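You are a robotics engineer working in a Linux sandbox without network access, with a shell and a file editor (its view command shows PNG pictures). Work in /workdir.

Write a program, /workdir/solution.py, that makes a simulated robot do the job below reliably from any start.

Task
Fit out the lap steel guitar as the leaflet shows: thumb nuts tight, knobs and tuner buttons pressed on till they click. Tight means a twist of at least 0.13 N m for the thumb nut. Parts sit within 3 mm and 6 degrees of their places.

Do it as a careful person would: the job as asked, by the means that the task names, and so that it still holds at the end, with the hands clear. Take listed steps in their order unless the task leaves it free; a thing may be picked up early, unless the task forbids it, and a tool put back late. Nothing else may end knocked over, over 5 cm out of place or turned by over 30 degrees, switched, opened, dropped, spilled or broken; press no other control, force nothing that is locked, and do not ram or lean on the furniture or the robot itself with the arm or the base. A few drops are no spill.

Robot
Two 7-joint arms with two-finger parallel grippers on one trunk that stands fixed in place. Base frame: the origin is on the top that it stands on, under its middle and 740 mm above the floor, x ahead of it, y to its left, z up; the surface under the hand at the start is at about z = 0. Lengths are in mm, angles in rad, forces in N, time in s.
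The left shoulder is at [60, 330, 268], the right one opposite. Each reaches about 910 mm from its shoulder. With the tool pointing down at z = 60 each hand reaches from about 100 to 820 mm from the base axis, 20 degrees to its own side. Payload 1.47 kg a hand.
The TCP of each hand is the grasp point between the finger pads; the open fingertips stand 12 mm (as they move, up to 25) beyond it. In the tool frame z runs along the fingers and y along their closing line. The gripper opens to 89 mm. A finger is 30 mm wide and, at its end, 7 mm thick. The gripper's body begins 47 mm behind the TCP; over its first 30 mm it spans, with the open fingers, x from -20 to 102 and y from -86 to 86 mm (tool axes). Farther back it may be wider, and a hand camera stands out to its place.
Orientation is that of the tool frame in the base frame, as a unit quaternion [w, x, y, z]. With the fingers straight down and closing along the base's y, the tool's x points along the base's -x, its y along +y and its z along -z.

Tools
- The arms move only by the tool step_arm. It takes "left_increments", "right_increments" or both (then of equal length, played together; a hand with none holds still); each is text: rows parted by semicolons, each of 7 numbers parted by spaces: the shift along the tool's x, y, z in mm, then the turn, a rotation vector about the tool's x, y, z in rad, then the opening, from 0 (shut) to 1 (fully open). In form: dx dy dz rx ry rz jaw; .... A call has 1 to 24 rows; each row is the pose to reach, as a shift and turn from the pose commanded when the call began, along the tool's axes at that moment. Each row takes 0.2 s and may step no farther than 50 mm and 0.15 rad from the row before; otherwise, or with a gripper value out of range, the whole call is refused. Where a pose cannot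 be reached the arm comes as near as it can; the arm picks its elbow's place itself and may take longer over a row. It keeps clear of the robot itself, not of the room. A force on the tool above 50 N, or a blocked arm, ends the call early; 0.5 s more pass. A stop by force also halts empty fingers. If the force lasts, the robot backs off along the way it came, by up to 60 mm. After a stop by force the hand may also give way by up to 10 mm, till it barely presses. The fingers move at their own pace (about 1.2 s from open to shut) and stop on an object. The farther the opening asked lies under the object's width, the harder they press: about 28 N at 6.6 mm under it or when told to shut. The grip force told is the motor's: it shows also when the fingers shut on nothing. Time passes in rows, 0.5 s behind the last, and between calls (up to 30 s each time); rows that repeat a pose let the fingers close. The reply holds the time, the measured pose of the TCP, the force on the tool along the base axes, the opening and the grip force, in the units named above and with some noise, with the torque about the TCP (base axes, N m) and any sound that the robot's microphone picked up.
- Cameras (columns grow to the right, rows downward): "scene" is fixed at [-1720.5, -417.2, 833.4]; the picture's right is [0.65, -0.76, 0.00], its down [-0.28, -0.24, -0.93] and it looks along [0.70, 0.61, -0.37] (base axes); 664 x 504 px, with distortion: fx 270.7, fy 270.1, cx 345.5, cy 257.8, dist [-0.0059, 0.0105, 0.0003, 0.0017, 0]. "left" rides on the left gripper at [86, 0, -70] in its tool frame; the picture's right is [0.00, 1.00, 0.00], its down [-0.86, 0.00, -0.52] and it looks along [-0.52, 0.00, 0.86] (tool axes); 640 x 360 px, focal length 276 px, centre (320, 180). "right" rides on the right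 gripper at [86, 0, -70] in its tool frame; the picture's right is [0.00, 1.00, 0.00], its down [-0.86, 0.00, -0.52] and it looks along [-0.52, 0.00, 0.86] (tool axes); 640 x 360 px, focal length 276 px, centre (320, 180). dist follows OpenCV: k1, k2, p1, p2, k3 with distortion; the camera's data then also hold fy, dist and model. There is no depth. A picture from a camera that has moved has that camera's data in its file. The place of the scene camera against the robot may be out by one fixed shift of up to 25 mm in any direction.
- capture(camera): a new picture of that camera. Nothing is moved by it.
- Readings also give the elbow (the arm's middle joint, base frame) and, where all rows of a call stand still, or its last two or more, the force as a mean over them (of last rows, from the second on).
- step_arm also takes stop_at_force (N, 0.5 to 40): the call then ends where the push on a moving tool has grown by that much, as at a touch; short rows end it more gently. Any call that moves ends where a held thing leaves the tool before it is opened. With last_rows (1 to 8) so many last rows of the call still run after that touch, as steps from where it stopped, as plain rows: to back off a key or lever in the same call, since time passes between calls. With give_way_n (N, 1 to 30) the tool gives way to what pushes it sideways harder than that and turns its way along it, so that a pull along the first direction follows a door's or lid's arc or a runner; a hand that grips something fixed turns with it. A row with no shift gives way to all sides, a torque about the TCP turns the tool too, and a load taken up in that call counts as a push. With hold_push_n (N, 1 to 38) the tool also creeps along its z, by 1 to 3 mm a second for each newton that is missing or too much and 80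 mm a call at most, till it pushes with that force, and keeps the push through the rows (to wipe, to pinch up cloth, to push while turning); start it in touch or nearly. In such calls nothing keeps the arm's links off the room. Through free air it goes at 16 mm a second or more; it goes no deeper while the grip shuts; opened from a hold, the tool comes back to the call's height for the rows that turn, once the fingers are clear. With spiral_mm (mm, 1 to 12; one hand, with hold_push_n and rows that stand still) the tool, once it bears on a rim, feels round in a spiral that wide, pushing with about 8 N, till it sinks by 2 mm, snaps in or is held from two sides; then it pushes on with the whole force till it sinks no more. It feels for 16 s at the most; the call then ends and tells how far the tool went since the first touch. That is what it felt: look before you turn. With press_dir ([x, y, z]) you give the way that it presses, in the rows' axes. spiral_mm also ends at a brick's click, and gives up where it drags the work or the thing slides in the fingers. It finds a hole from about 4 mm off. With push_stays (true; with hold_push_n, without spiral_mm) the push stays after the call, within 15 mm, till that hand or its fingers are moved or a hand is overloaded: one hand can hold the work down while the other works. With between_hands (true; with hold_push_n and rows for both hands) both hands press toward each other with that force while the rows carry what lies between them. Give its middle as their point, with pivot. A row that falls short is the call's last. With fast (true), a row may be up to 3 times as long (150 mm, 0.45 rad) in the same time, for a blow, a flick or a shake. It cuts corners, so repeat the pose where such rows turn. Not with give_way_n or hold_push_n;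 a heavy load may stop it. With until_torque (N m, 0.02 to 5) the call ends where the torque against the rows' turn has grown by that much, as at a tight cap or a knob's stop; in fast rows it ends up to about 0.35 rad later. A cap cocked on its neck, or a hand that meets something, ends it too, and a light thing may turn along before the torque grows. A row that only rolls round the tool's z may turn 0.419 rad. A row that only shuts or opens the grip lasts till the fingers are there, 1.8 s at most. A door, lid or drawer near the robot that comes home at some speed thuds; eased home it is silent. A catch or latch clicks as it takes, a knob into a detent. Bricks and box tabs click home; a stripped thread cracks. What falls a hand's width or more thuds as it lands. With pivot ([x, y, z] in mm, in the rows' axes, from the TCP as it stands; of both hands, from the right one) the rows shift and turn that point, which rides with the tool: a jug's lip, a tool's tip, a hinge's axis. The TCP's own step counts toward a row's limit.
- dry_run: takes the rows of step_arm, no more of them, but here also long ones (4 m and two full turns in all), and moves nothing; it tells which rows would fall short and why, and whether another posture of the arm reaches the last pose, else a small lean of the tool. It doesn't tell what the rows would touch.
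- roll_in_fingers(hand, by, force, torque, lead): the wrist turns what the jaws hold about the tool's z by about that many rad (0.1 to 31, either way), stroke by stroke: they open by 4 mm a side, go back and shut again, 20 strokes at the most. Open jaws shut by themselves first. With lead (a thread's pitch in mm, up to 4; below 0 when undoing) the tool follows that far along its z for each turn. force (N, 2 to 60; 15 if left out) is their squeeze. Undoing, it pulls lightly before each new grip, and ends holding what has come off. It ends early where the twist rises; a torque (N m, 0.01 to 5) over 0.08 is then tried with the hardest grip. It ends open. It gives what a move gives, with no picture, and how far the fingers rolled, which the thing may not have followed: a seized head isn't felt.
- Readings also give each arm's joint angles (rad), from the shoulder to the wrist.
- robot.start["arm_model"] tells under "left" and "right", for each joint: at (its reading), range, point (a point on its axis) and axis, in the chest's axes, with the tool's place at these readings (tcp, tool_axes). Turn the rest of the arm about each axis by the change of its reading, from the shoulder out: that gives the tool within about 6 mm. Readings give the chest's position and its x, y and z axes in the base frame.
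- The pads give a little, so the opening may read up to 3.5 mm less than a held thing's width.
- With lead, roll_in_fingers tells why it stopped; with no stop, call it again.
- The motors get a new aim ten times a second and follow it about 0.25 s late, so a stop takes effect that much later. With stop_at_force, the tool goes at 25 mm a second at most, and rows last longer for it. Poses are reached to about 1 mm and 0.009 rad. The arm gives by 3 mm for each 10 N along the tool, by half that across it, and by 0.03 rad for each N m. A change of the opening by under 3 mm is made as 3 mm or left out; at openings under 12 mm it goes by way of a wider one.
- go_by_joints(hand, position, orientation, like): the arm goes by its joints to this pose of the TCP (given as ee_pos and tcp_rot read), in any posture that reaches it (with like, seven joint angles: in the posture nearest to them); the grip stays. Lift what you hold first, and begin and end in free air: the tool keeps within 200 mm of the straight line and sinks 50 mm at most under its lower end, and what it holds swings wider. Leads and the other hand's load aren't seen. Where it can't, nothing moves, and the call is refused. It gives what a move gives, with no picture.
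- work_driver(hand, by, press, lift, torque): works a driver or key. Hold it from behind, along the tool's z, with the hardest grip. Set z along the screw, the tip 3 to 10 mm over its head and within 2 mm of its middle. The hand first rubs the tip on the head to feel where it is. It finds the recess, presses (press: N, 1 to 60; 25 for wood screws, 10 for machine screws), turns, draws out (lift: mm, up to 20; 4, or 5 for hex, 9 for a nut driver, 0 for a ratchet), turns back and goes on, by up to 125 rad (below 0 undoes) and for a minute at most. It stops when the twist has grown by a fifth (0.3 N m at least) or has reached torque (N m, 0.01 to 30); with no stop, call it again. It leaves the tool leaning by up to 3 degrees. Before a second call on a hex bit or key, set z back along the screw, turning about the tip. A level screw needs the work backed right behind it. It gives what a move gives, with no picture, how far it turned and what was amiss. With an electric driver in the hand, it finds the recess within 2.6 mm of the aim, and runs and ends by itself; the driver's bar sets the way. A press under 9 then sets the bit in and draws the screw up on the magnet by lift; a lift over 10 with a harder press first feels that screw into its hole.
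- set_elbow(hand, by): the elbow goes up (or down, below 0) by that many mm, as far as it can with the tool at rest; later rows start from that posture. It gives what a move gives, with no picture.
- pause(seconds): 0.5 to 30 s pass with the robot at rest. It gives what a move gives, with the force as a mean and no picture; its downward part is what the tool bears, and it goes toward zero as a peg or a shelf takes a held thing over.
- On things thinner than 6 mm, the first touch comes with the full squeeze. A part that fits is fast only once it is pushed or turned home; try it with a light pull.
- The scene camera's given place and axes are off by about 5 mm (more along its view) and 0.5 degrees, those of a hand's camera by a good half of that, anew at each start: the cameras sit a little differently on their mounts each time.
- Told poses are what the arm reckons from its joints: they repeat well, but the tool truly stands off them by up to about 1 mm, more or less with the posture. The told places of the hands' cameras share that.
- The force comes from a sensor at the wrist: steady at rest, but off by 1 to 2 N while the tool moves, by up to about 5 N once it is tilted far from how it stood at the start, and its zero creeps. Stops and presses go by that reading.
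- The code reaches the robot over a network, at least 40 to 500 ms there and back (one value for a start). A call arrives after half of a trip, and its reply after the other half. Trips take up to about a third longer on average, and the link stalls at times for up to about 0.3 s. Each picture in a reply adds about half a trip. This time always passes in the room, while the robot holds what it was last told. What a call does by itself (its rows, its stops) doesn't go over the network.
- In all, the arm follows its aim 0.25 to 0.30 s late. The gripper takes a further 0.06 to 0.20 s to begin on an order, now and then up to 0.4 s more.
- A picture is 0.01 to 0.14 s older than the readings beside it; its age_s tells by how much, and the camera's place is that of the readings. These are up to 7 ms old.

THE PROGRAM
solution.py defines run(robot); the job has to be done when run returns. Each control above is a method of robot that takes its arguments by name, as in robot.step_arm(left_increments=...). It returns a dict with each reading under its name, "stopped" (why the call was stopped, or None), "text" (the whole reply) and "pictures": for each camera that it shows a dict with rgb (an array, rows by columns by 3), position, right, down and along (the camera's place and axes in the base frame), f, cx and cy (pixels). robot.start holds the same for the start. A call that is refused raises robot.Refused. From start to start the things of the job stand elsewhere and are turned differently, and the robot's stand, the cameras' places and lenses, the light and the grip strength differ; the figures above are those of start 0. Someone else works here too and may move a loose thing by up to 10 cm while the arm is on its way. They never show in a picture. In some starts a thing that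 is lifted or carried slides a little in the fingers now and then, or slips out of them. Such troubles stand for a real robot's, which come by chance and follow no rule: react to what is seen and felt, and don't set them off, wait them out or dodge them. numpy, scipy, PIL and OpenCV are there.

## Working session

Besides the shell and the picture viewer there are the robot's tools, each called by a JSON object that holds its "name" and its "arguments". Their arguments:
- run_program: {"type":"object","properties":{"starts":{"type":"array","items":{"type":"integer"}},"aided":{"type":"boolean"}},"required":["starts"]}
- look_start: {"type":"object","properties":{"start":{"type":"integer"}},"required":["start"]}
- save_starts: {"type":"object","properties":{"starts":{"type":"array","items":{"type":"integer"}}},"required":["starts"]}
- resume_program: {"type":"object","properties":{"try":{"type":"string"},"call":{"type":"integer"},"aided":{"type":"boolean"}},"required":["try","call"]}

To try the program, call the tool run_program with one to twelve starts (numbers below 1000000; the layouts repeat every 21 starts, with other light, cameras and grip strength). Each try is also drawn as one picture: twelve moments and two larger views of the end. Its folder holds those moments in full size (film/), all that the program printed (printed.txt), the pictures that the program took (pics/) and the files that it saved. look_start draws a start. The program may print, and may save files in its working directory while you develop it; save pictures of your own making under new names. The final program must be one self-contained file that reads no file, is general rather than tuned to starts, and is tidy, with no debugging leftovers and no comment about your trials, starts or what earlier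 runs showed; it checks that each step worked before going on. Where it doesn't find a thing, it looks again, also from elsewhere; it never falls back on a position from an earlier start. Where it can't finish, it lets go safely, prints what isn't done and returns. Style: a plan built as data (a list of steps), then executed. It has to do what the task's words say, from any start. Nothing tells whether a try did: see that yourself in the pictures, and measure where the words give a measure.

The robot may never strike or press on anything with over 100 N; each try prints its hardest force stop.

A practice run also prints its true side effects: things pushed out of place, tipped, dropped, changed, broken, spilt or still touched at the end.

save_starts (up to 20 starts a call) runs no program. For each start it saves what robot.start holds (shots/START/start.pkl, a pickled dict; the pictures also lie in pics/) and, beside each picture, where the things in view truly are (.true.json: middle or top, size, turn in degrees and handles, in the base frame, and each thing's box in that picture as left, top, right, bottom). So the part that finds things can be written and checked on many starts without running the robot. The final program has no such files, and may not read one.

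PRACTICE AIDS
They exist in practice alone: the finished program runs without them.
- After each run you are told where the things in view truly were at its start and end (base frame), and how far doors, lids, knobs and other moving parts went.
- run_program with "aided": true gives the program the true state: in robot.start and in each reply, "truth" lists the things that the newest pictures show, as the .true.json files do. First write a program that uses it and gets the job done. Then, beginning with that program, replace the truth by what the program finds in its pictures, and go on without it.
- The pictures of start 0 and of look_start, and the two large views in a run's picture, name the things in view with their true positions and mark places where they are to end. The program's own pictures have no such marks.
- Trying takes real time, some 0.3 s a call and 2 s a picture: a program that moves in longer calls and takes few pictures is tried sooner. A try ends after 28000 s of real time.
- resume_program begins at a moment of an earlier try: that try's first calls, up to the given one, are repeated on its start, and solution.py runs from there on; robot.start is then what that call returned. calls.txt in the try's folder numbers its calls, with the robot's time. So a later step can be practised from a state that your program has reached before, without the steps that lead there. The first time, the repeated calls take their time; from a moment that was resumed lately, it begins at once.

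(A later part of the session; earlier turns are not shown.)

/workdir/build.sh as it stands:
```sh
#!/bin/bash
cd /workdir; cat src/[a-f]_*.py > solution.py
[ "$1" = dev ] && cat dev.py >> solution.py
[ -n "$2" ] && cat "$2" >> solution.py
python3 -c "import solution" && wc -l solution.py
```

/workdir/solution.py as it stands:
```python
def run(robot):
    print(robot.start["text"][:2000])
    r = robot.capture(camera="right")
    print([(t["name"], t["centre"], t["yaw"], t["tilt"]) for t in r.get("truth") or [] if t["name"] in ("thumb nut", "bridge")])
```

View /workdir/v/m.png

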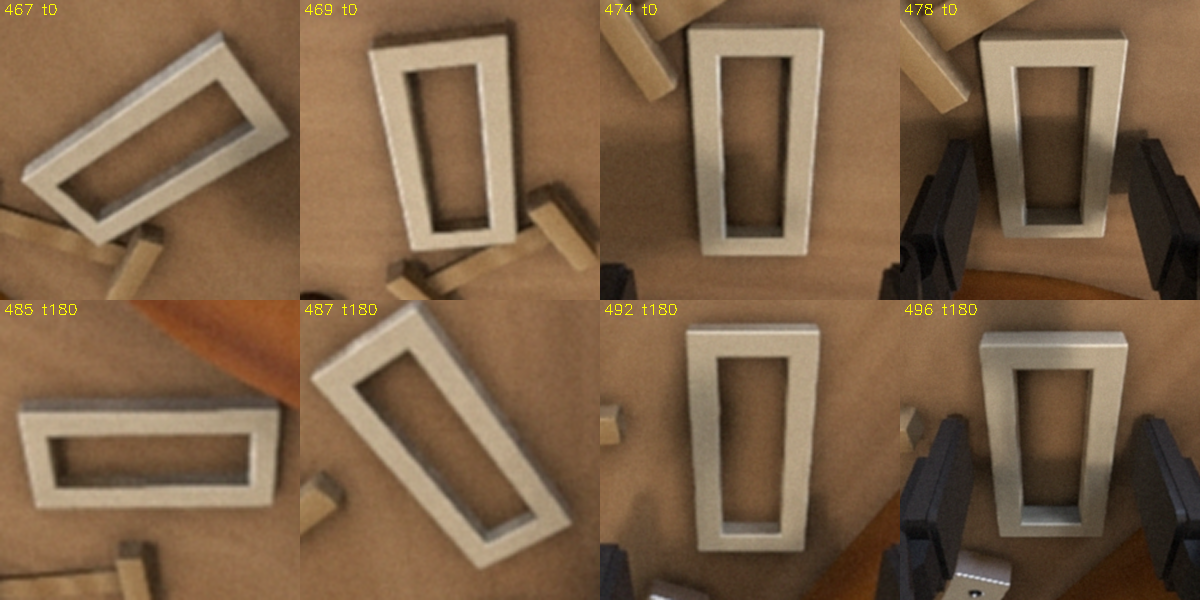

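```bash
cd /workdir && ./build.sh && wc -l src/*.py solution.py
```

```text
1952 solution.py
   267 src/a_geometry.py
   138 src/b_shapes.py
   339 src/c_vision.py
   184 src/d_arm.py
   346 src/e_planner.py
   678 src/f_job.py
  1952 solution.py
  3904 total
```

```bash
cd /workdir && cat src/f_*.py
```

```text
# -------------------------------------------------------------------------------------------------------- plan


@dataclass(eq=False)
class Step:
    shape: Shape
    seat: np.ndarray  # the part's final pose on the body
    entry: float  # how far above its seat the part first meets what it goes onto
    rest: float = 0.0  # how far above its seat it stays until it is fastened
    fasten: str = None
    needs: Shape = None

    def __str__(self):
        return f"the {self.shape.name} at ({self.seat[0, 3]:.0f}, {self.seat[1, 3]:.0f}) on the body"


PLAN = [
    Step(FRETBOARD, pose(0, 32.5, 40, 90), entry=6),
    Step(NUT_BAR, pose(0, 245, 32), entry=8),
    Step(PICKUP, pose(0, -273, 26), entry=14),
    Step(PLATE, pose(64, -247, 40, 90), entry=16),
    Step(SURROUND, pose(0, -273, 40), entry=15, needs=PICKUP),
    Step(BRIDGE, pose(0, -337, 40), entry=20),
    *[Step(THUMB_NUT, pose(x, y, 52), entry=8, rest=6.5, fasten="screw", needs=BRIDGE) for x, y in STUDS],
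    *[Step(KNOB, pose(x, y, 45), entry=11, rest=0.6, fasten="press", needs=PLATE) for x, y in POTS],
    *[Step(BUTTON, pose(x, y, 49), entry=11, rest=1.2, fasten="press") for x, y in TUNERS],
]

# Viewpoints are (x, y, z, heading, lean) of the left hand; the right hand takes their mirror images.
PARKING = (260, 540, 260, 40, 0)
VIEWPOINTS = [[(290, y, 230, 0, -10) for y in (450, 300, 150, 0)],
              [(350, 520, 210, 30, 0), (340, 370, 200, -25, -10), (330, 220, 200, 25, -5), (300, 70, 200, -25, 0)],
              [(380, 480, 300, 0, -20), (400, 260, 300, 0, -15), (390, 40, 300, -20, -20)]]
SEARCH_ORDER = [FRETBOARD, SURROUND, PICKUP, BRIDGE, PLATE, NUT_BAR, KNOB, THUMB_NUT, BUTTON]
TABLE_AREA, RELAY_AREA = (-40, -640, 620, 660), (100, -400, 340, 400)
LEVELS = (0, 12, 18, 40, 46)  # the tops on which a part may stand: table, rests, what lies on them, body, fretboard
ATTEMPTS, PASSES = 6, 3
TIME_LIMIT = 4500.0  # s
TIGHT_TORQUE, THREAD_PITCH = 0.2, 1.0  # N m, mm
HARDEST_PRESS = 40.0
SEATED = 2.6  # a part that seems to stay higher than this above its seat has caught on something


# ------------------------------------------------------------------------------------------------------- bench


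def around(T, reach):
    return (*(T[:2, 3] - reach), *(T[:2, 3] + reach))


def locate_twice(shape, guess, view, others, narrow, wide, axes=np.eye(3)):
    """The sighting close to the guess, unless one farther off fits clearly better."""
    close = locate(shape, guess, [view], others, narrow, axes)
    far = locate(shape, locate(shape, guess, [view], others, wide, axes).pose, [view], others, narrow, axes)
    return far if far.fit > close.fit + 0.07 and far.share > 0.6 * close.share else close


class Bench:
    """What is known about the things on the table. It is kept up to date from the pictures."""

    def __init__(self):
        self.body, self.backdrop, self.scenery = None, joined(), joined()
        self.loose, self.fitted, self.rests = [], {}, {}

    def parts(self, without=None):
        return [part for part in [*self.loose, *self.fitted.values()] if part is not without and not part.lost]

    def things(self, without=None):
        """The solids of all that stands on the table or on the body."""
        body = [] if self.body in (None, without) else [self.body]
        return joined(ROBOT, self.scenery, *[part.solids for part in body + self.parts(without)])

    def obstacles(self, without=None):
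        return joined(self.things(without), self.backdrop)

    def at_hand(self, shape):
        return [part for part in self.loose if part.shape is shape and not part.lost]

    def missing(self, shape):
        return sum(step.shape is shape and step not in self.fitted for step in PLAN) - len(self.at_hand(shape))

    def add(self, part):
        """Takes note of a part that was found. One that sits on a free seat counts as fitted."""
        for step in PLAN:
            if step.shape is part.shape and step not in self.fitted and part.upright:
                for seat in alike(part.shape, self.body.pose @ step.seat):
                    x, y, z = (inverse(seat) @ part.pose)[:3, 3]
                    in_line = part.shape.round or offset(seat, part.pose)[1] * part.shape.size[0] < 200
                    if in_line and math.hypot(x, y) < 2 and -2 < z < step.rest + 2:
                        self.fitted[step] = part
                        return
        self.loose.append(part)

    def find_body(self, views, others):
        guesses = patches(BODY, pose(), views, [view.uncovered(others) for view in views], (100, -700, 760, 700), 2)
        sightings = [locate(BODY, guess, views, others, [8, 8, 0.02, 0.01, 0.01, 1.2]) for guess in guesses]
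        sightings = [locate(BODY, s.pose, views, others, [2, 2, 0.02, 0.01, 0.01, 0.3]) for s in sightings]
        return max(sightings, key=lambda s: s.fit * min(s.share, 1), default=Sighting(pose()))

    def take_body(self, T):
        self.body = Part(BODY, T)
        self.backdrop = placed(T if T[0, 0] > 0 else T @ pose(yaw=180), BACKDROP)

    def find_bystanders(self, views):
        for shape in BYSTANDERS:
            for sighting in find(shape, views, self.things(), (100, -760, 620, 760), [0]):
                self.scenery = joined(self.scenery, placed(sighting.pose, shape.solids))

    def find_parts(self, views):
        """Finds the parts that stand as they were laid out: upright, on the table or on their rests."""
        for shape in filter(self.missing, SEARCH_ORDER):
            levels = [0] if shape.stand is None else [12, 0]
            for sighting in find(shape, views, self.obstacles(), TABLE_AREA, levels, self.missing(shape)):
                self.loose.append(Part(shape, sighting.pose))
                if sighting.pose[2, 3] > 6:
                    self.rests[shape] = [sighting.pose]
                    self.scenery = joined(self.scenery, placed(shifted(sighting.pose, -12 * UP), shape.stand))

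    def can_lie(self, shape, T):
        """Whether a part could lie so: on something, and not in anything."""
        points = apply(T, shape.skin)
        exposed = points[distances(placed(self.body.pose, HOLLOWS), points).min(0) > 2]
        in_parts = distances(joined(*[part.solids for part in self.parts()]), apply(T, shape.core)) < -0.7
        return (distances(joined(TABLE, ROBOT, placed(self.body.pose, BULK)), exposed).min(initial=0) > -3
                and in_parts.any(0).mean() < 0.25 and clearance(joined(TABLE, self.things()), points - 4 * UP) < 0)

    def candidates(self, shape, views, area, hints=()):
        """Sightings at different places, the best first, of what may be an unknown part of the shape lying anyhow."""
        kept = []
        for sighting in find_fallen(shape, views, self.obstacles(), area, hints):
            taken = joined(*[placed(other.pose, shape.solids) for other in kept])
            if (sighting.score > 0.35 and self.can_lie(shape, sighting.pose)
                    and clearance(taken, apply(sighting.pose, shape.core)) > -1):
                kept.append(sighting)
        return kept

    def follow_neighbours(self, part, views):
        """Corrects the poses of the loose parts around a part. Any of them may have been moved into the hand's way."""
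        for other in self.parts(part):
            if other in self.loose and math.dist(other.pose[:2, 3], part.pose[:2, 3]) < 190:
                shape, others = other.shape, self.things(other)
                found = [locate(shape, other.pose, views, others, lying_spread(shape, 1))]
                if found[0].score < 0.55 and other.upright:
                    found += find(shape, views, others, around(other.pose, 110), [0])
                if found[-1].score > 0.55:
                    other.pose = found[-1].pose

    def follow_loose(self, part, view):
        """Corrects the pose of a loose part from a near view. The part is lost if it is gone."""
        shape, others = part.shape, self.things(part)
        in_view = len(view.visible(moved(part.pose, shape.edges), others)) > 0.45 * shape.edges_in_view
        spread = np.add(lying_spread(shape, 1), 0 if part.upright else [0, 0, 0.6, 0.5, 0.5, 0])
        unmoved = locate(shape, part.pose, [view], others, spread)
        poses = [unmoved.pose] * bool(unmoved.score > 0.35 or unmoved.fit > 0.45)
        if part.upright:
            levels = [part.pose[2, 3]] + [0] * bool(part.pose[2, 3] > 1)
            found = find(shape, [view], others, around(part.pose, 130), levels, 2, [part.pose])
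            poses = [frame(part.pose[:3, :3], T[:3, 3]) if shape.round else T
                     for sighting in found for T in alike(shape, sighting.pose)] or poses
        nearest = min(poses, key=lambda T: sum(offset(T, part.pose)), default=None)
        if nearest is not None and (in_view or offset(nearest, part.pose)[0] < 15):
            part.pose = nearest
        else:
            part.lost = in_view

    def follow_held(self, grip, view):
        """Corrects how a part sits in the fingers, and tells whether it was seen there. What slides, slides down."""
        part, tool = grip.part, view.tool
        guess, narrow = tool @ inverse(grip.hold), [0.7, 0.3, 0.4, 0.2, 0.7, 0.3]
        if max(offset(guess, locate(part.shape, guess, [view], joined(), narrow, tool[:3, :3]).pose)) > 1.1:
            narrow = [0.7, 0.3, 3, 0.2, 1.5, 0.3]
        sighting = locate_twice(part.shape, guess, view, joined(), narrow, [5, 0.3, 5, 0.2, 7, 0.3], tool[:3, :3])
        part.pose = sighting.pose if sighting.fit > 0.35 else guess
        grip.hold = inverse(part.pose) @ tool
        return sighting.fit > 0.35

    def follow_body(self, view):
        """Corrects the pose of the body, and with it those of the parts on it."""
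        others = self.things(self.body)
        on_body = [moved(inverse(self.body.pose) @ part.pose, part.shape.edges) for part in self.fitted.values()]
        guitar = replace(BODY, edges=[BODY.edges, *on_body], solids=[BODY.solids])
        sighting = locate_twice(guitar, self.body.pose, view, others, [1.2, 1.2, 0.3, 0.03, 0.03, 0.15],
                                [7, 7, 0.3, 0.03, 0.03, 1])
        if sighting.fit < 0.4:
            sighting = self.find_body([view], others)
        if sighting.fit < 0.4:
            raise Trouble("the body is not to be seen")
        guess = self.body.pose if offset(sighting.pose, self.body.pose)[0] < 3 else sighting.pose
        others = joined(others, *[swollen(part.solids, 3) for part in self.fitted.values()])
        sighting = locate(BODY_MARKS, guess, [view], others, [0.8, 0.8, 0.3, 0.03, 0.03, 0.1])
        level = pose(*sighting.pose[:3, 3], yaw_of(sighting.pose))
        for part in self.fitted.values():
            part.pose = level @ inverse(self.body.pose) @ part.pose
        self.body.pose = level

    def in_place(self, step, view):
        """Whether the view shows the step's part where it was put."""
        part = self.fitted[step]
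        sighting = locate(part.shape, part.pose, [view], self.things(part), [1, 1, 1, 1, 1, 0.7])
        away = np.linalg.norm(apply(sighting.pose, part.shape.core) - apply(part.pose, part.shape.core), axis=1).max()
        return sighting.fit > 0.4 and sighting.share > 0.3 and away < 3 and offset(sighting.pose, part.pose)[1] < 5


# --------------------------------------------------------------------------------------------------------- job


class Job:
    """Carries out the steps of the plan. One arm works at a time while the other stays parked."""

    def __init__(self, robot):
        self.arms = [Arm(robot, side) for side in ("left", "right")]
        self.bench = Bench()
        self.fastened, self.sought_in_vain = set(), set()
        self.last_grip, self.shunned, self.bumped = None, [], False

    # ---- getting about

    def check_time(self):
        if max(arm.time for arm in self.arms) > TIME_LIMIT:
            raise Trouble("time is up")

    def travel(self, arm, goal):
        away, turn = offset(arm.pose, goal)
        if away < 100 and turn < 4:
            if not arm.move(goal):
                raise Trouble("a move was stopped")
            return
        hands = [placed(other.pose, PALM) for other in self.arms if other is not arm]
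        for stop in route(arm, goal, joined(TABLE, self.bench.obstacles(arm.load and arm.load.part), *hands)):
            arm.go(*stop)

    def park(self, arm):
        if not arm.parked:
            self.travel(arm, arm.mirrored(*PARKING))
            arm.parked = True

    def bring(self, arm, goal):
        for other in self.arms:
            if other is not arm:
                self.park(other)
        arm.parked = False
        self.travel(arm, goal)

    def clear_out(self):
        """Parks both arms, in the order that works."""
        for arm in self.arms * 2:
            with suppress(Trouble):
                self.park(arm)

    # ---- looking

    def look_from(self, arm, poses):
        """Views from those of the poses that the hand gets to, each taken only when it is asked for."""
        for T in poses:
            self.check_time()
            with suppress(Trouble):
                arm.set_jaw(0)
                self.bring(arm, T)
                yield arm.look()

    def look_about(self, round_number, arms):
        points = VIEWPOINTS[round_number % len(VIEWPOINTS)]
        return [view for arm in arms for view in self.look_from(arm, [arm.mirrored(*point) for point in points])]

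    def look_at(self, shape, T, distance=115):
        """Views from several sides of the place where a part is, or where it would land."""
        x, y, z = apply(T, shape.middle)
        options = [(arm, viewpoints(arm, (x, y, np.clip(z, 10, 55)), distance + max(shape.size) / 5,
                                    self.bench.obstacles())) for arm in self.arms]
        return self.look_from(*min(options, key=lambda option: (-len(option[1]), option[0].parked)))

    def survey(self, round_number):
        """Finds the body and the parts, and with the body's help how each camera sits on its hand."""
        bench = self.bench = Bench()
        self.clear_out()
        views = self.look_about(round_number, self.arms)
        for arm in self.arms:
            arm.table_colour = table_colour([view for view in views if view.arm is arm])
        sighting = bench.find_body(views, ROBOT)
        if sighting.fit < 0.2:
            raise Trouble("the body was not found")
        bench.take_body(sighting.pose)

        ends, near = sorted(apply(sighting.pose, [[15, -290, 125], [0, 325, 125]]).tolist(), key=lambda p: p[1]), []
        for arm, end in zip(self.arms[::-1], ends):
            near += self.look_from(arm, [tool_pose(*end, heading) for heading in (-70, 0, 70)])
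        for doubt in (3.5, 1):
            bench.body.pose = calibrate(BODY, bench.body.pose, near + views, ROBOT, doubt)
        fits = [locate(BODY, bench.body.pose, [view], ROBOT, [0.5, 0.5, 0.3, 0.03, 0.03, 0.05]).fit for view in near]
        if sum(fit > 0.45 for fit in fits) < 5:
< truncated lines 293-346 >
...rip.part), RELAY_AREA,
                         bench.rests.get(step.shape, []))

    def choose(self, step):
        """The best grip on a part for the step, if any, and the part's pose on the body: None if it needs a regrip."""
        for _ in range(6):
            _, grip, goal = min((self.best_grip_on(part, step) for part in self.bench.at_hand(step.shape)),
                                key=lambda option: option[0])
            if goal is not None:
                return grip, inverse(self.bench.body.pose) @ goal
            if grip is None or grip.part.upright or self.spot_for(grip, step)[0] < DEAD_END:
                break
            self.shunned.append((grip.arm, grip.tool))
        return grip, None

    def drag_clear(self, part, step):
        """Presses on top of a part with shut fingers and draws it away from what is in the hand's way."""
        arm, T, by = way_out(part, self.arms, self.bench.body.pose @ step.seat, self.bench.obstacles())
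        arm.set_jaw(0)
        self.bring(arm, shifted(T, max(CLEAR_HEIGHT + fingertip(0) + 8 - T[2, 3], 15) * UP))
        if not arm.move(shifted(T, -5 * UP), 5, stop_at_force=3) and offset(arm.pose, T)[0] < 6:
            arm.shift(by, 3, stop_at_force=20, hold_push_n=6, press_dir=(-arm.pose[2, :3]).tolist())
            part.pose = shifted(part.pose, by)
        arm.rise(UP)

    def still_there(self, grip, view, leeway):
        """Tells whether the view shows the part within the leeway (mm and degrees) of where it was."""
        before = grip.part.pose
        self.bench.follow_loose(grip.part, view)
        if grip.part.lost:
            self.shunned.append((grip.arm, grip.tool))
        return not grip.part.lost and max(offset(before, grip.part.pose)) < leeway

    def get_ready(self, grip):
        """Brings the open hand to where it sets in. Tells whether the grip is still good; shuns one out of reach."""
        arm = grip.arm
        with suppress(Trouble):
            arm.set_jaw(grip.opening)
            self.bring(arm, grip.start)
            view = arm.look()
            if not self.still_there(grip, view, 4):
                return False
            self.bench.follow_neighbours(grip.part, [view])
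            if pick_cost(grip, self.bench.obstacles(grip.part)) == NO_WAY:
                return False
            arm.set_jaw(grip.opening)
            arm.move(grip.start)
            if arm.reaches(grip.tool):
                return True
        self.shunned.append((arm, grip.tool))
        return False

    def take(self, grip):
        """Picks a part up. Tells False, with the hand clear, if the part does not lie where it was thought to."""
        arm, self.last_grip = grip.arm, grip
        if not arm.move(grip.tool, 5, stop_at_force=5):
            if offset(arm.pose, grip.tool)[0] > 2.5:
                self.bumped = True
                raise Trouble("the fingers met something on the way down")
            arm.shift(0.7 * UP)
        if not self.still_there(grip, arm.look(), 2.5):
            arm.rise(grip.way)
            return False

        arm.set_jaw(0)
        if not -4 < arm.opening - grip.width < 1.5:
            arm.set_jaw(grip.opening)
            raise Trouble("the fingers did not close on the part")
        x, _, z = (inverse(grip.tool) @ arm.pose)[:3, 3]
        grip.hold = grip.hold @ pose(x, 0, z)
        arm.load = grip
        arm.rise(grip.way)
        return True

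    def fit(self, step):
        """Gets a part for the step into a hand that can bring it to its seat, and sets it in."""
        for _ in range(10):
            self.check_time()
            self.search(step)
            if step in self.bench.fitted:
                return
            grip, seat = self.choose(step)
            if grip is None:
                part = self.bench.at_hand(step.shape)[0]
                part.lost = True
                if part.inspected:
                    self.bumped = False
                    self.drag_clear(part, step)
            elif self.get_ready(grip) and self.take(grip):
                if seat is not None:
                    return self.set_in(step, grip, seat)
                self.set_aside(grip, step)
        raise Trouble(f"the {step.shape.name} could not be got into a good grip")

    # ---- setting down

    def lower(self, grip, T, entry, rest=0.0):
        """Lowers a held part toward the pose T till it bears on something. Tells how far above its rest it stays."""
        arm = grip.arm
        near = shifted(T, (entry + 3) * UP) @ grip.hold
        arm.move(grip.above(T))
        if arm.move(near, 5, stop_at_force=4) and offset(arm.pose, near)[0] > 0.3:
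            arm.move(near)
        for force in (3, 8, 13):
            arm.move(shifted(T, (rest - 6) * UP) @ grip.hold, 1.5, stop_at_force=force)
            gap = (arm.pose @ inverse(grip.hold))[2, 3] - T[2, 3] - rest
            if gap < 1.2 or (force > 3 and gap + rest > entry - 1):
                break
        return gap

    def let_go(self, grip):
        arm = grip.arm
        grip.part.pose, arm.load = arm.pose @ inverse(grip.hold), None
        arm.set_jaw(grip.width + 8)
        arm.rise(grip.way, CLEAR_HEIGHT + 8)

    def put_down(self, grip, T):
        """Leaves a held part at the pose T. One that is let go tilted has to be looked at anew."""
        part = grip.part
        self.bring(grip.arm, grip.above(T))
        if self.lower(grip, T, entry=3) > 4:
            raise Trouble("the part met something on its way down")
        self.let_go(grip)
        if grip.leaves is None:
            part.pose = pose(*part.pose[:2, 3], T[2, 3], yaw_of(part.pose))
        else:
            part.lost = True

    def set_aside(self, grip, step):
        """Puts a held part down on a free spot."""
        shape, as_taken, view = grip.part.shape, grip.hold, grip.arm.look()
        self.bench.follow_held(grip, view)
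        self.bench.follow_neighbours(grip.part, [view])
        if shape.round and offset(as_taken, grip.hold)[1] < 12:  # so small a tilt rights itself
            grip.hold = nudged(grip.hold, np.r_[0, 0, 0, rotation_rad(as_taken @ inverse(grip.hold))], shape.middle)
        _, spot = self.spot_for(grip, step)
        if spot is None:
            raise Trouble("there is no free spot on the table")
        self.put_down(grip, spot)

    def put_down_here(self, grip):
        grip.arm.shift(-grip.lowest(grip.arm.pose @ inverse(grip.hold)) * UP, 5, stop_at_force=4)
        self.let_go(grip)

    def line_up(self, grip, seat):
        """Brings a held part over its seat. A long part hides the body, and is held to one side for the look."""
        bench, arm = self.bench, grip.arm
        aside = [-75 * (grip.part.shape.size[0] > 200), 0, 0]
        for _ in range(4):
            outlook = shifted(grip.above(bench.body.pose @ seat), aside)
            self.bring(arm, outlook)
            view = arm.look()
            if not bench.follow_held(grip, view):
                raise Trouble("the part does not sit in the fingers as it should")
            bench.follow_body(view)
            if max(offset(outlook, shifted(grip.above(bench.body.pose @ seat), aside))) < 5:
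                return
        raise Trouble("the part and its seat do not keep still")

    def set_in(self, step, grip, seat):
        bench, arm = self.bench, grip.arm
        arm.clicked = False
        for attempt in range(4):
            self.line_up(grip, seat)
            T = bench.body.pose @ seat
            gap = self.lower(grip, T, step.entry, step.rest)
            if attempt and SEATED < gap < step.entry - step.rest + 3:
                arm.follow([arm.pose] * 2, hold_push_n=8, spiral_mm=3)
                gap = (arm.pose @ inverse(grip.hold))[2, 3] - T[2, 3] - step.rest
            if self.start_thread(grip) if step.fasten == "screw" else gap < SEATED:
                break
            arm.rise(UP)
        else:
            raise Trouble(f"the {step.shape.name} does not go onto its seat")
        self.let_go(grip)
        bench.loose.remove(grip.part)
        bench.fitted[step], grip.part.pose = grip.part, shifted(T, step.rest * UP)
        self.fastened.discard(step)
        if step.fasten == "press" and arm.clicked:
            self.fastened.add(step)
        self.check(step, [arm.look()])

    def check(self, step, views=()):
        """Gives a view, one of these or a new one, that shows the step's part in its place. Else the part is lost."""
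        bench, part = self.bench, self.bench.fitted[step]

        def all_views():
            yield from views
            yield from self.look_at(part.shape, part.pose)

        for view in all_views():
            with suppress(Trouble):
                bench.follow_body(view)
            if bench.in_place(step, view):
                return view
        part.lost = True
        bench.loose.append(bench.fitted.pop(step))
        raise Trouble(f"the {step.shape.name} is not in its place")

    # ---- fastening

    def start_thread(self, grip):
        """Turns a held nut a little way onto its stud. Tells whether it then withstands a light pull."""
        arm = grip.arm
        nut = arm.pose @ inverse(grip.hold)
        arm.follow([nut @ pose(yaw=-turn) @ grip.hold for turn in range(8, 137, 8)], hold_push_n=3)
        return not arm.shift(5 * UP, 0.8, stop_at_force=3)

    def over(self, step, tips, opening):
        """Brings a hand over a fitted part. Gives it, and its pose with the fingertips `tips` mm above the seat."""
        part, seat, options = self.bench.fitted[step], self.bench.body.pose @ step.seat, []
        for arm in self.arms:
            cost, T = placing(next(upright_grips(arm, part)), alike(part.shape, seat), self.bench.obstacles(part))
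            options.append((cost + 10 * arm.parked, arm, T))
        _, arm, T = min(options, key=lambda option: option[0])
        if T is None:
            raise Trouble(f"there is no room for the hand at the {part.shape.name}")
        x, y, z = seat[:3, 3]
        self.bring(arm, tool_pose(x, y, CLEAR_HEIGHT + 8 + fingertip(opening), yaw_of(T)))
        arm.set_jaw(opening)
        return arm, tool_pose(x, y, z + tips + fingertip(opening), yaw_of(T))

    def screw(self, step):
        """Turns a nut down its stud till the twist has risen to the torque."""
        arm, T = self.over(step, step.rest + step.shape.size[2] / 2, step.shape.size[0] + 8)
        for _ in range(6):
            if not arm.move(frame(arm.pose[:3, :3], T[:3, 3]), 5, stop_at_force=5):
                raise Trouble("the fingers met something on the way to the nut")
            reply = arm.call("roll_in_fingers", hand=arm.side, by=31, force=15, torque=TIGHT_TORQUE,
                             lead=THREAD_PITCH / 2)
            arm.jaw = arm.opening
            if reply["stopped"]:
                break
            T[2, 3] = max(T[2, 3] - 3, step.seat[2, 3] + 9 + fingertip(arm.opening))
        arm.rise(UP, CLEAR_HEIGHT + 8)
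        if "twist" not in (reply["stopped"] or ""):
            raise Trouble("the nut did not come tight")
        return arm

    def press(self, step):
        """Presses on top of a part with shut fingers till it clicks, and takes off any sideways push meanwhile."""
        arm, T = self.over(step, step.shape.size[2], 0)
        unloaded, pushed, arm.clicked = arm.force, np.zeros(3), False
        if arm.move(shifted(T, -5 * UP), 2, stop_at_force=3) or arm.pose[2, 3] - T[2, 3] > step.rest + 3:
            raise Trouble("the top of the part is not where it should be")
        for _ in range(12):
            force = arm.force - unloaded
            if arm.clicked or force[2] > HARDEST_PRESS:
                break
            push = np.r_[0.25 * force[:2], -min(7, HARDEST_PRESS + 3 - force[2]) / STIFFNESS]
            arm.shift(push)
            pushed += push
        arm.shift(5 * UP - pushed, 8)
        arm.rise(UP, CLEAR_HEIGHT + 8)
        if not arm.clicked:
            raise Trouble("no click was heard")
        return arm

    # ---- the steps

    def done(self, step):
        return step in self.bench.fitted and (not step.fasten or step in self.fastened)

    def carry_out(self, step):
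        self.shunned, self.bumped = [], False
        for attempt in range(ATTEMPTS):
            try:
                self.check_time()
                if attempt and step in self.bench.fitted:
                    self.check(step)
                if step not in self.bench.fitted:
                    self.fit(step)
                if not self.done(step):
                    arm = getattr(self, step.fasten)(step)
                    self.fastened.add(step)
                    self.bench.fitted[step].pose = self.bench.body.pose @ step.seat
                    self.check(step, [arm.look()])
                return
            except Trouble as trouble:
                print(f"Trouble with {step}: {trouble}.")
                self.recover(step)
                if step.shape in self.sought_in_vain:
                    return

    def recover(self, step):
        """Gets the hands up and empty. The grip that failed is shunned, and its part is looked at anew."""
        grip, self.last_grip = self.last_grip, None
        if grip:
            self.shunned.append((grip.arm, grip.origin @ grip.hold))
        for arm in self.arms:
            for unload in (lambda held: self.set_aside(held, step), lambda held: self.put_down(held, held.origin),
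                           self.put_down_here):
                with suppress(Trouble):
                    arm.rise(-arm.pose[:3, 2])
                with suppress(Trouble):
                    if arm.load:
                        unload(arm.load)
        if grip and grip.part in self.bench.loose:
            grip.part.lost = True

    def review(self):
        """Looks over the guitar once more, since work on one part may have disturbed another."""
        views = []
        for step in list(self.bench.fitted):
            if not any(self.bench.in_place(step, view) for view in views):
                with suppress(Trouble):
                    views.append(self.check(step))

    def work(self):
        """Runs through the plan, and again for what is left undone."""
        for round_number in range(len(VIEWPOINTS)):
            try:
                self.survey(round_number)
                break
            except Trouble as trouble:
                print(f"Trouble with the survey: {trouble}.")
        else:
            return
        for _ in range(PASSES):
            self.sought_in_vain.clear()
            for step in PLAN:
                if not self.done(step) and all(self.done(other) for other in PLAN if other.shape is step.needs):
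                    self.carry_out(step)
            self.review()
            if all(map(self.done, PLAN)):
                return


def run(robot):
    job = Job(robot)
    job.work()
    job.clear_out()
    print("\n".join(f"Not done: {step}." for step in PLAN if not job.done(step)) or "The guitar is fitted out.")
```

```bash
cd /workdir && sed -n 288,350p src/f_job.py; cat src/b_shapes.py
```

```text
            near += self.look_from(arm, [tool_pose(*end, heading) for heading in (-70, 0, 70)])
        for doubt in (3.5, 1):
            bench.body.pose = calibrate(BODY, bench.body.pose, near + views, ROBOT, doubt)
        fits = [locate(BODY, bench.body.pose, [view], ROBOT, [0.5, 0.5, 0.3, 0.03, 0.03, 0.05]).fit for view in near]
        if sum(fit > 0.45 for fit in fits) < 5:
            raise Trouble("the views of the body do not agree")
        bench.find_bystanders(views)
        bench.find_parts(views)
        if any(map(bench.missing, SEARCH_ORDER)):
            bench.find_parts(views + self.look_about(round_number + 1, self.arms))

    def inspect(self, shape, T):
        """Looks closely for a part of the shape near the pose T. Tells whether it found one."""
        bench, views = self.bench, list(self.look_at(shape, T))
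        for sighting in bench.candidates(shape, views, around(T, 50 + max(shape.size) / 2), [T])[:1] if views else []:
            if sighting.score > SURE and sighting.evidence > 0.15:
                part = Part(shape, levelled(shape, sighting, views, bench.things(), LEVELS), inspected=True)
                bench.add(part)
                bench.follow_neighbours(part, views)
                return True
        return False

    def seek(self, shape, views, area):
        """Follows up the best signs of a part of the shape in the views. Tells whether it found one."""
        return bool(views) and any(self.inspect(shape, s.pose) for s in self.bench.candidates(shape, views, area)[:3])

    def search(self, step):
        """Looks for lost parts near where they were and, if the step has no part then, all over the table."""
        bench, shape = self.bench, step.shape
        for part in [part for part in bench.loose if part.lost and part.shape is shape]:
            bench.loose.remove(part)
            if not self.inspect(shape, part.pose):
                self.seek(shape, list(self.look_at(shape, part.pose, 190)), around(part.pose, 250))
        for round_number, arm in product(range(len(VIEWPOINTS)), sorted(self.arms, key=lambda arm: arm.parked)):
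            if not (step in bench.fitted or bench.at_hand(shape) or shape in self.sought_in_vain):
                self.seek(shape, self.look_about(round_number, [arm]), TABLE_AREA)
        if not (step in bench.fitted or bench.at_hand(shape)):
            self.sought_in_vain.add(shape)
            raise Trouble(f"no {shape.name} was found")

    # ---- taking

    def best_grip_on(self, part, step):
        grips = []
        for grip in possible_grips(self.arms, part):
            failures = sum(1 / (1 + (max(offset(T, grip.tool)) / 12) ** 2)
                           for arm, T in self.shunned if arm is grip.arm)
            grip.cost += 2.5 * grip.arm.parked + 50 * failures
            grip.room += 2.5 * self.bumped
            if failures < 1.8:
                grips.append(grip)
        cost, grip, goal = best_grip(grips, self.bench.body.pose @ step.seat, self.bench.obstacles(part),
                                     12 if step.shape.round else 25)
        in_the_way = part.pose[2, 3] > 30
        return cost - 200 * in_the_way, grip, goal

    def spot_for(self, grip, step):
        bench = self.bench
        return free_spot(grip, self.arms, bench.body.pose @ step.seat, bench.obstacles(grip.part), RELAY_AREA,
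                         bench.rests.get(step.shape, []))

    def choose(self, step):
        """The best grip on a part for the step, if any, and the part's pose on the body: None if it needs a regrip."""


# ------------------------------------------------------------------------------------------------------ shapes
# A part's origin is the middle of its underside and its x runs along it. The body's y runs toward its head.
# A colour is a range of log(red / green), of log(green / blue) and of log(green), each less that of the table.

CREAM = ((-0.30, -0.10), (-0.35, 0.0), (-0.5, 1.0))
STEEL = ((-0.35, -0.10), (-0.50, -0.05), (-1.0, 1.0))
BLACK = ((-0.35, -0.08), (-0.50, -0.08), (-3.0, -0.5))
BRASS = ((-0.15, 0.14), (0.35, 2.0), (-1.0, 1.0))
MAROON = ((-0.03, 0.45), (-0.45, -0.03), (-2.0, -0.5))
SLATE = ((-1.2, -0.35), (-0.9, -0.25), (-1.5, 0.3))
MAHOGANY = ((0.17, 0.50), (0.10, 0.60), (-0.9, 0.3))


@dataclass(eq=False)
class Shape:
    name: str
    size: tuple
    colour: tuple
    edges: list
    solids: list
    repeat: int = 180  # the turn about z after which it looks the same; 0 if it is round
    grip_height: float = 0.0  # the fingertips stay this far above its underside
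    stand: np.ndarray = None  # the rest that it is laid out on, if any

    def __post_init__(self):
        self.edges, self.solids = np.vstack(self.edges), joined(*self.solids)
        self.round = self.repeat == 0
        self.middle = np.array([0, 0, self.size[2] / 2])
        cloud = np.random.default_rng(0).uniform(-0.5, 0.5, (3000, 3)) * self.size + self.middle
        self.core = cloud[distances(self.solids, cloud).min(0) < -1.2][:250]
        self.skin = skin(self.solids, 25)
        first, second = (self.edges[:, i:i + 3] @ [0.53, 0.07, 0.85] > 0 for i in (6, 9))
        facing = np.where(self.edges[:, 12] > 0, first != second, first | second)
        self.edges_in_view = facing.sum() * min(1, 200 / max(self.size))
        self.tumbles = self.size[1] < 2 * self.size[2]  # it may come to lie on its side or upside down


def stand(span, width):
    return joined(block(0, 0, 0, 9, span, 9), *[block(end * span / 2, 0, 0, 12, 10, width) for end in (-1, 1)])


def holes(z, radius, xs, mark=0):
    return [ring(x, 0, z, radius, 12, mark=mark) for x in xs]


def bore(radius):
    """The mouth of a hole in a part's underside."""
    return moved(pose(roll=180), ring(0, 0, 0, radius, 20, mark=DARK))


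def fretboard_edges():
    frets = 212.5 - 578.5 * (1 - 2 ** (-np.arange(22) / 12))
    inlays = [(n, 0) for n in (3, 5, 7, 9, 15, 17, 19)] + [(12, -12.8), (12, 12.8)]
    diamond = np.array([[4.7, 0], [0, 10], [-4.7, 0], [0, -10]])
    return [box(410, 58, 0, 6, 6), *holes(6, 3, (162.5, -147.5), DARK),
            *[stripe(x, 6, 54, 2.3, BRIGHT, 13) for x in frets[1:]],
            *[polygon(diamond + [(frets[n - 1] + frets[n]) / 2, y], 6, BRIGHT, 6) for n, y in inlays]]


def bridge_edges():
    slopes = [(0, -1, 1), (0, 1, 1)]
    gables = [line([x, 4.85 * slope[1], 12], [x, 0, 16.9], ((x, 0, 0), slope))
              for x in (-19.2, 19.2) for slope in slopes]
    return [box(83.5, 25.7, 0.2, 12, 3), *holes(12, 3.1, (-30, 30)), polygon(corners_of(0, 0, 38.4, 9.7), 12), *gables,
            line([-19.2, 0, 16.9], [19.2, 0, 16.9], slopes), *[moved(pose(x), bore(3.1)) for x in (-30, 30)]]


def body_edges():
    side = np.array([(48, -380), (60, -378.4), (71, -372.3), (80, -362), (84, -347), (84, -208), (82.3, -192),
                     (78.8, -176), (63.5, -131), (45.7, -80), (40.6, -63), (37.7, -47), (36.6, -30), (34.2, 230),
                     (36.2, 245), (41.3, 268), (44, 283), (43.5, 355), (42.4, 368), (37.4, 377.5), (27, 380)])
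    outline = np.vstack([side, side[::-1] * [-1, 1]])
    edges = [line([*a, z], [*b, z], ([b[1] - a[1], a[0] - b[0], 0], face), outline=1, gap=12)
             for a, b in zip(outline, np.roll(outline, -1, 0)) for z, face in ((39.5, UP), (0, -UP))]
    edges += [ring(x, -363.1, 40, 2, 8, mark=DARK) for x in STRINGS]
    edges += [polygon(corners_of(0, -273, 70.9, 22.7), 40), polygon(corners_of(0, 245, 58.6, 8.5), 40)]
    edges += [line([-15, y, 40], [15, y, 40]) for y in (271, 371)]
    edges += [flank(x, y, (2.55, 46), (2.55, 56), 2.5) for x, y in STUDS]
    for x, y in TUNERS:
        edges += [polygon(corners_of(x, y, 17.9, 20.1), 48), flank(x, y, (2.3, 52), (2.3, 57))]
    for x, y in POTS:
        edges += [flank(x, y, (2.85, 45), (2.85, 52), 2), ring(x, y, 56.2, 1.85, 8)]
    for x, y in DOWELS:
        edges += [ring(x, y, 40, 2.75, 10, ((1, 0), (1, 0))), ring(x, y, 46, 1.85, 8)]
    return edges


STRINGS = range(-25, 26, 10)
DOWELS = [(0, 195), (0, -115)]
STUDS = [(-30, -337), (30, -337)]
POTS = [(64, -217), (64, -277)]
TUNERS = [(x, y) for x in (28, -28) for y in (357, 321, 285)]

BODY = Shape("body", (168, 760, 40), MAHOGANY, body_edges(),
             [block(0, -277, 0, 40, 168, 206, 35), block(0, 90, 0, 40, 73, 580), block(0, 320, 0, 40, 88, 120, 15),
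              *[block(side * 36, -136, 0, 40, 54, 160, yaw=side * 19) for side in (-1, 1)],
              *[block(x, y, 40, 48, 18, 20) for x, y in TUNERS], *[post(x, y, 48, 60, 2.4) for x, y in TUNERS],
              *[post(x, y, 40, 60, 2.6) for x, y in STUDS], *[post(x, y, 40, 56, 2.9) for x, y in POTS],
              *[post(x, y, 40, 46, 2.8) for x, y in DOWELS]], repeat=360)
BULK = BODY.solids[BODY.solids[:, 12] > 5]  # without the pins, which go through parts
HOLLOWS = joined(block(0, -273, 26, 41, 71, 23), block(0, 245, 32, 41, 59, 9))
# The slanted and curved stretches of the outline tell too little about the body's place along its length.
SHARP = (BODY.edges[:, 2] >= 40) | (np.abs(BODY.edges[:, 3:5]).max(1) > 0.9999)
BODY_MARKS = Shape("body", BODY.size, MAHOGANY, [BODY.edges[SHARP]], [BODY.solids], repeat=360)
FRETBOARD = Shape("fretboard", (410, 58, 6), BLACK, fretboard_edges(), [block(0, 0, 0, 6, 410, 58)],
                  repeat=360, grip_height=1.2, stand=stand(260, 70))
NUT_BAR = Shape("bone nut bar", (58, 8, 23), CREAM,
                [box(57.7, 7.9, 0.4, 22.8), *[stripe(0.96 * x, 23, 6, 1.1, DARK, 2) for x in STRINGS]],
                [block(0, 0, 0, 23, 58, 8)], grip_height=16.5)
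PICKUP = Shape("pickup", (70, 22, 29), BLACK, [box(69, 21.2, 0.7, 28.4, 3), *holes(29.3, 2.7, STRINGS, BRIGHT)],
               [block(0, 0, 0, 29, 70, 22)], grip_height=17)
PLATE = Shape("control plate", (104, 28, 4), STEEL, [box(103.7, 27.7, 0.3, 3.9, 3), *holes(4, 3.35, (-30, 30))],
              [block(0, 0, 0, 4, 104, 28)], grip_height=0.7, stand=stand(70, 40))
SURROUND = Shape("pickup surround", (88, 42, 9), CREAM,
                 [box(87.7, 41.6, 0.5, 8.85, 3), polygon(corners_of(0, 0, 71.2, 23.4), 8.9, gap=3)],
                 [block(x, 0, 0, 9, 8.5, 42) for x in (-39.75, 39.75)]
                 + [block(0, y, 0, 9, 88, 9.5) for y in (-16.25, 16.25)], grip_height=2)
BRIDGE = Shape("bridge", (84, 26, 17), STEEL, bridge_edges(),
               [block(0, 0, 0, 12, 84, 26), solid(pose(z=12, roll=45), [38.4, 7, 7])], grip_height=3)
THUMB_NUT = Shape("thumb nut", (18, 18, 14), BRASS,
                  [turned((9.05, 0.7), (9.05, 12.4), (8.5, 14)), ring(0, 0, 14, 2.55, 20, mark=DARK), bore(3.25)],
                  [post(0, 0, 0, 14, 9)], repeat=0, grip_height=4)
KNOB = Shape("control knob", (23, 23, 18), MAROON, [turned((11.45, 0), (11.5, 14.4), (10, 18)), bore(3.3)],
             [post(0, 0, 0, 18, 11.5)], repeat=0, grip_height=5.5)
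BUTTON = Shape("tuner button", (16, 16, 19), CREAM, [turned((7.5, 0), (8, 4), (8, 15), (6.05, 19)), bore(2.8)],
               [post(0, 0, 0, 19, 8)], repeat=0, grip_height=5)

BYSTANDERS = [Shape("packet of strings", (110, 110, 18), SLATE, [box(110, 110, 0, 18, 5)],
                    [block(0, 0, 0, 18, 114, 114)]),
              Shape("tin of wax", (90, 90, 32), STEEL, [ring(0, 0, 31.5, 44.5, 60)], [post(0, 0, 0, 33, 46)], repeat=0)]

ROBOT = joined(*[post(60, y, 0, top, radius) for y in (-330, 330) for top, radius in ((330, 49), (9, 63))],
               *[block(-12, y, 0, 46, 60, 52) for y in (-330, 330)],
               post(0, 0, 0, 55, 50), post(0, 0, 55, 85, 42), block(-5, 0, 78, 108, 150, 56), post(0, 0, 108, 500, 25))
TABLE = block(0, 0, -50, 0, 3000, 3000)
BACKDROP = solid(pose(100, 0, 0, pitch=28) @ pose(100, 0, 140), [200, 900, 320])  # room left for the leaflet's easel
```

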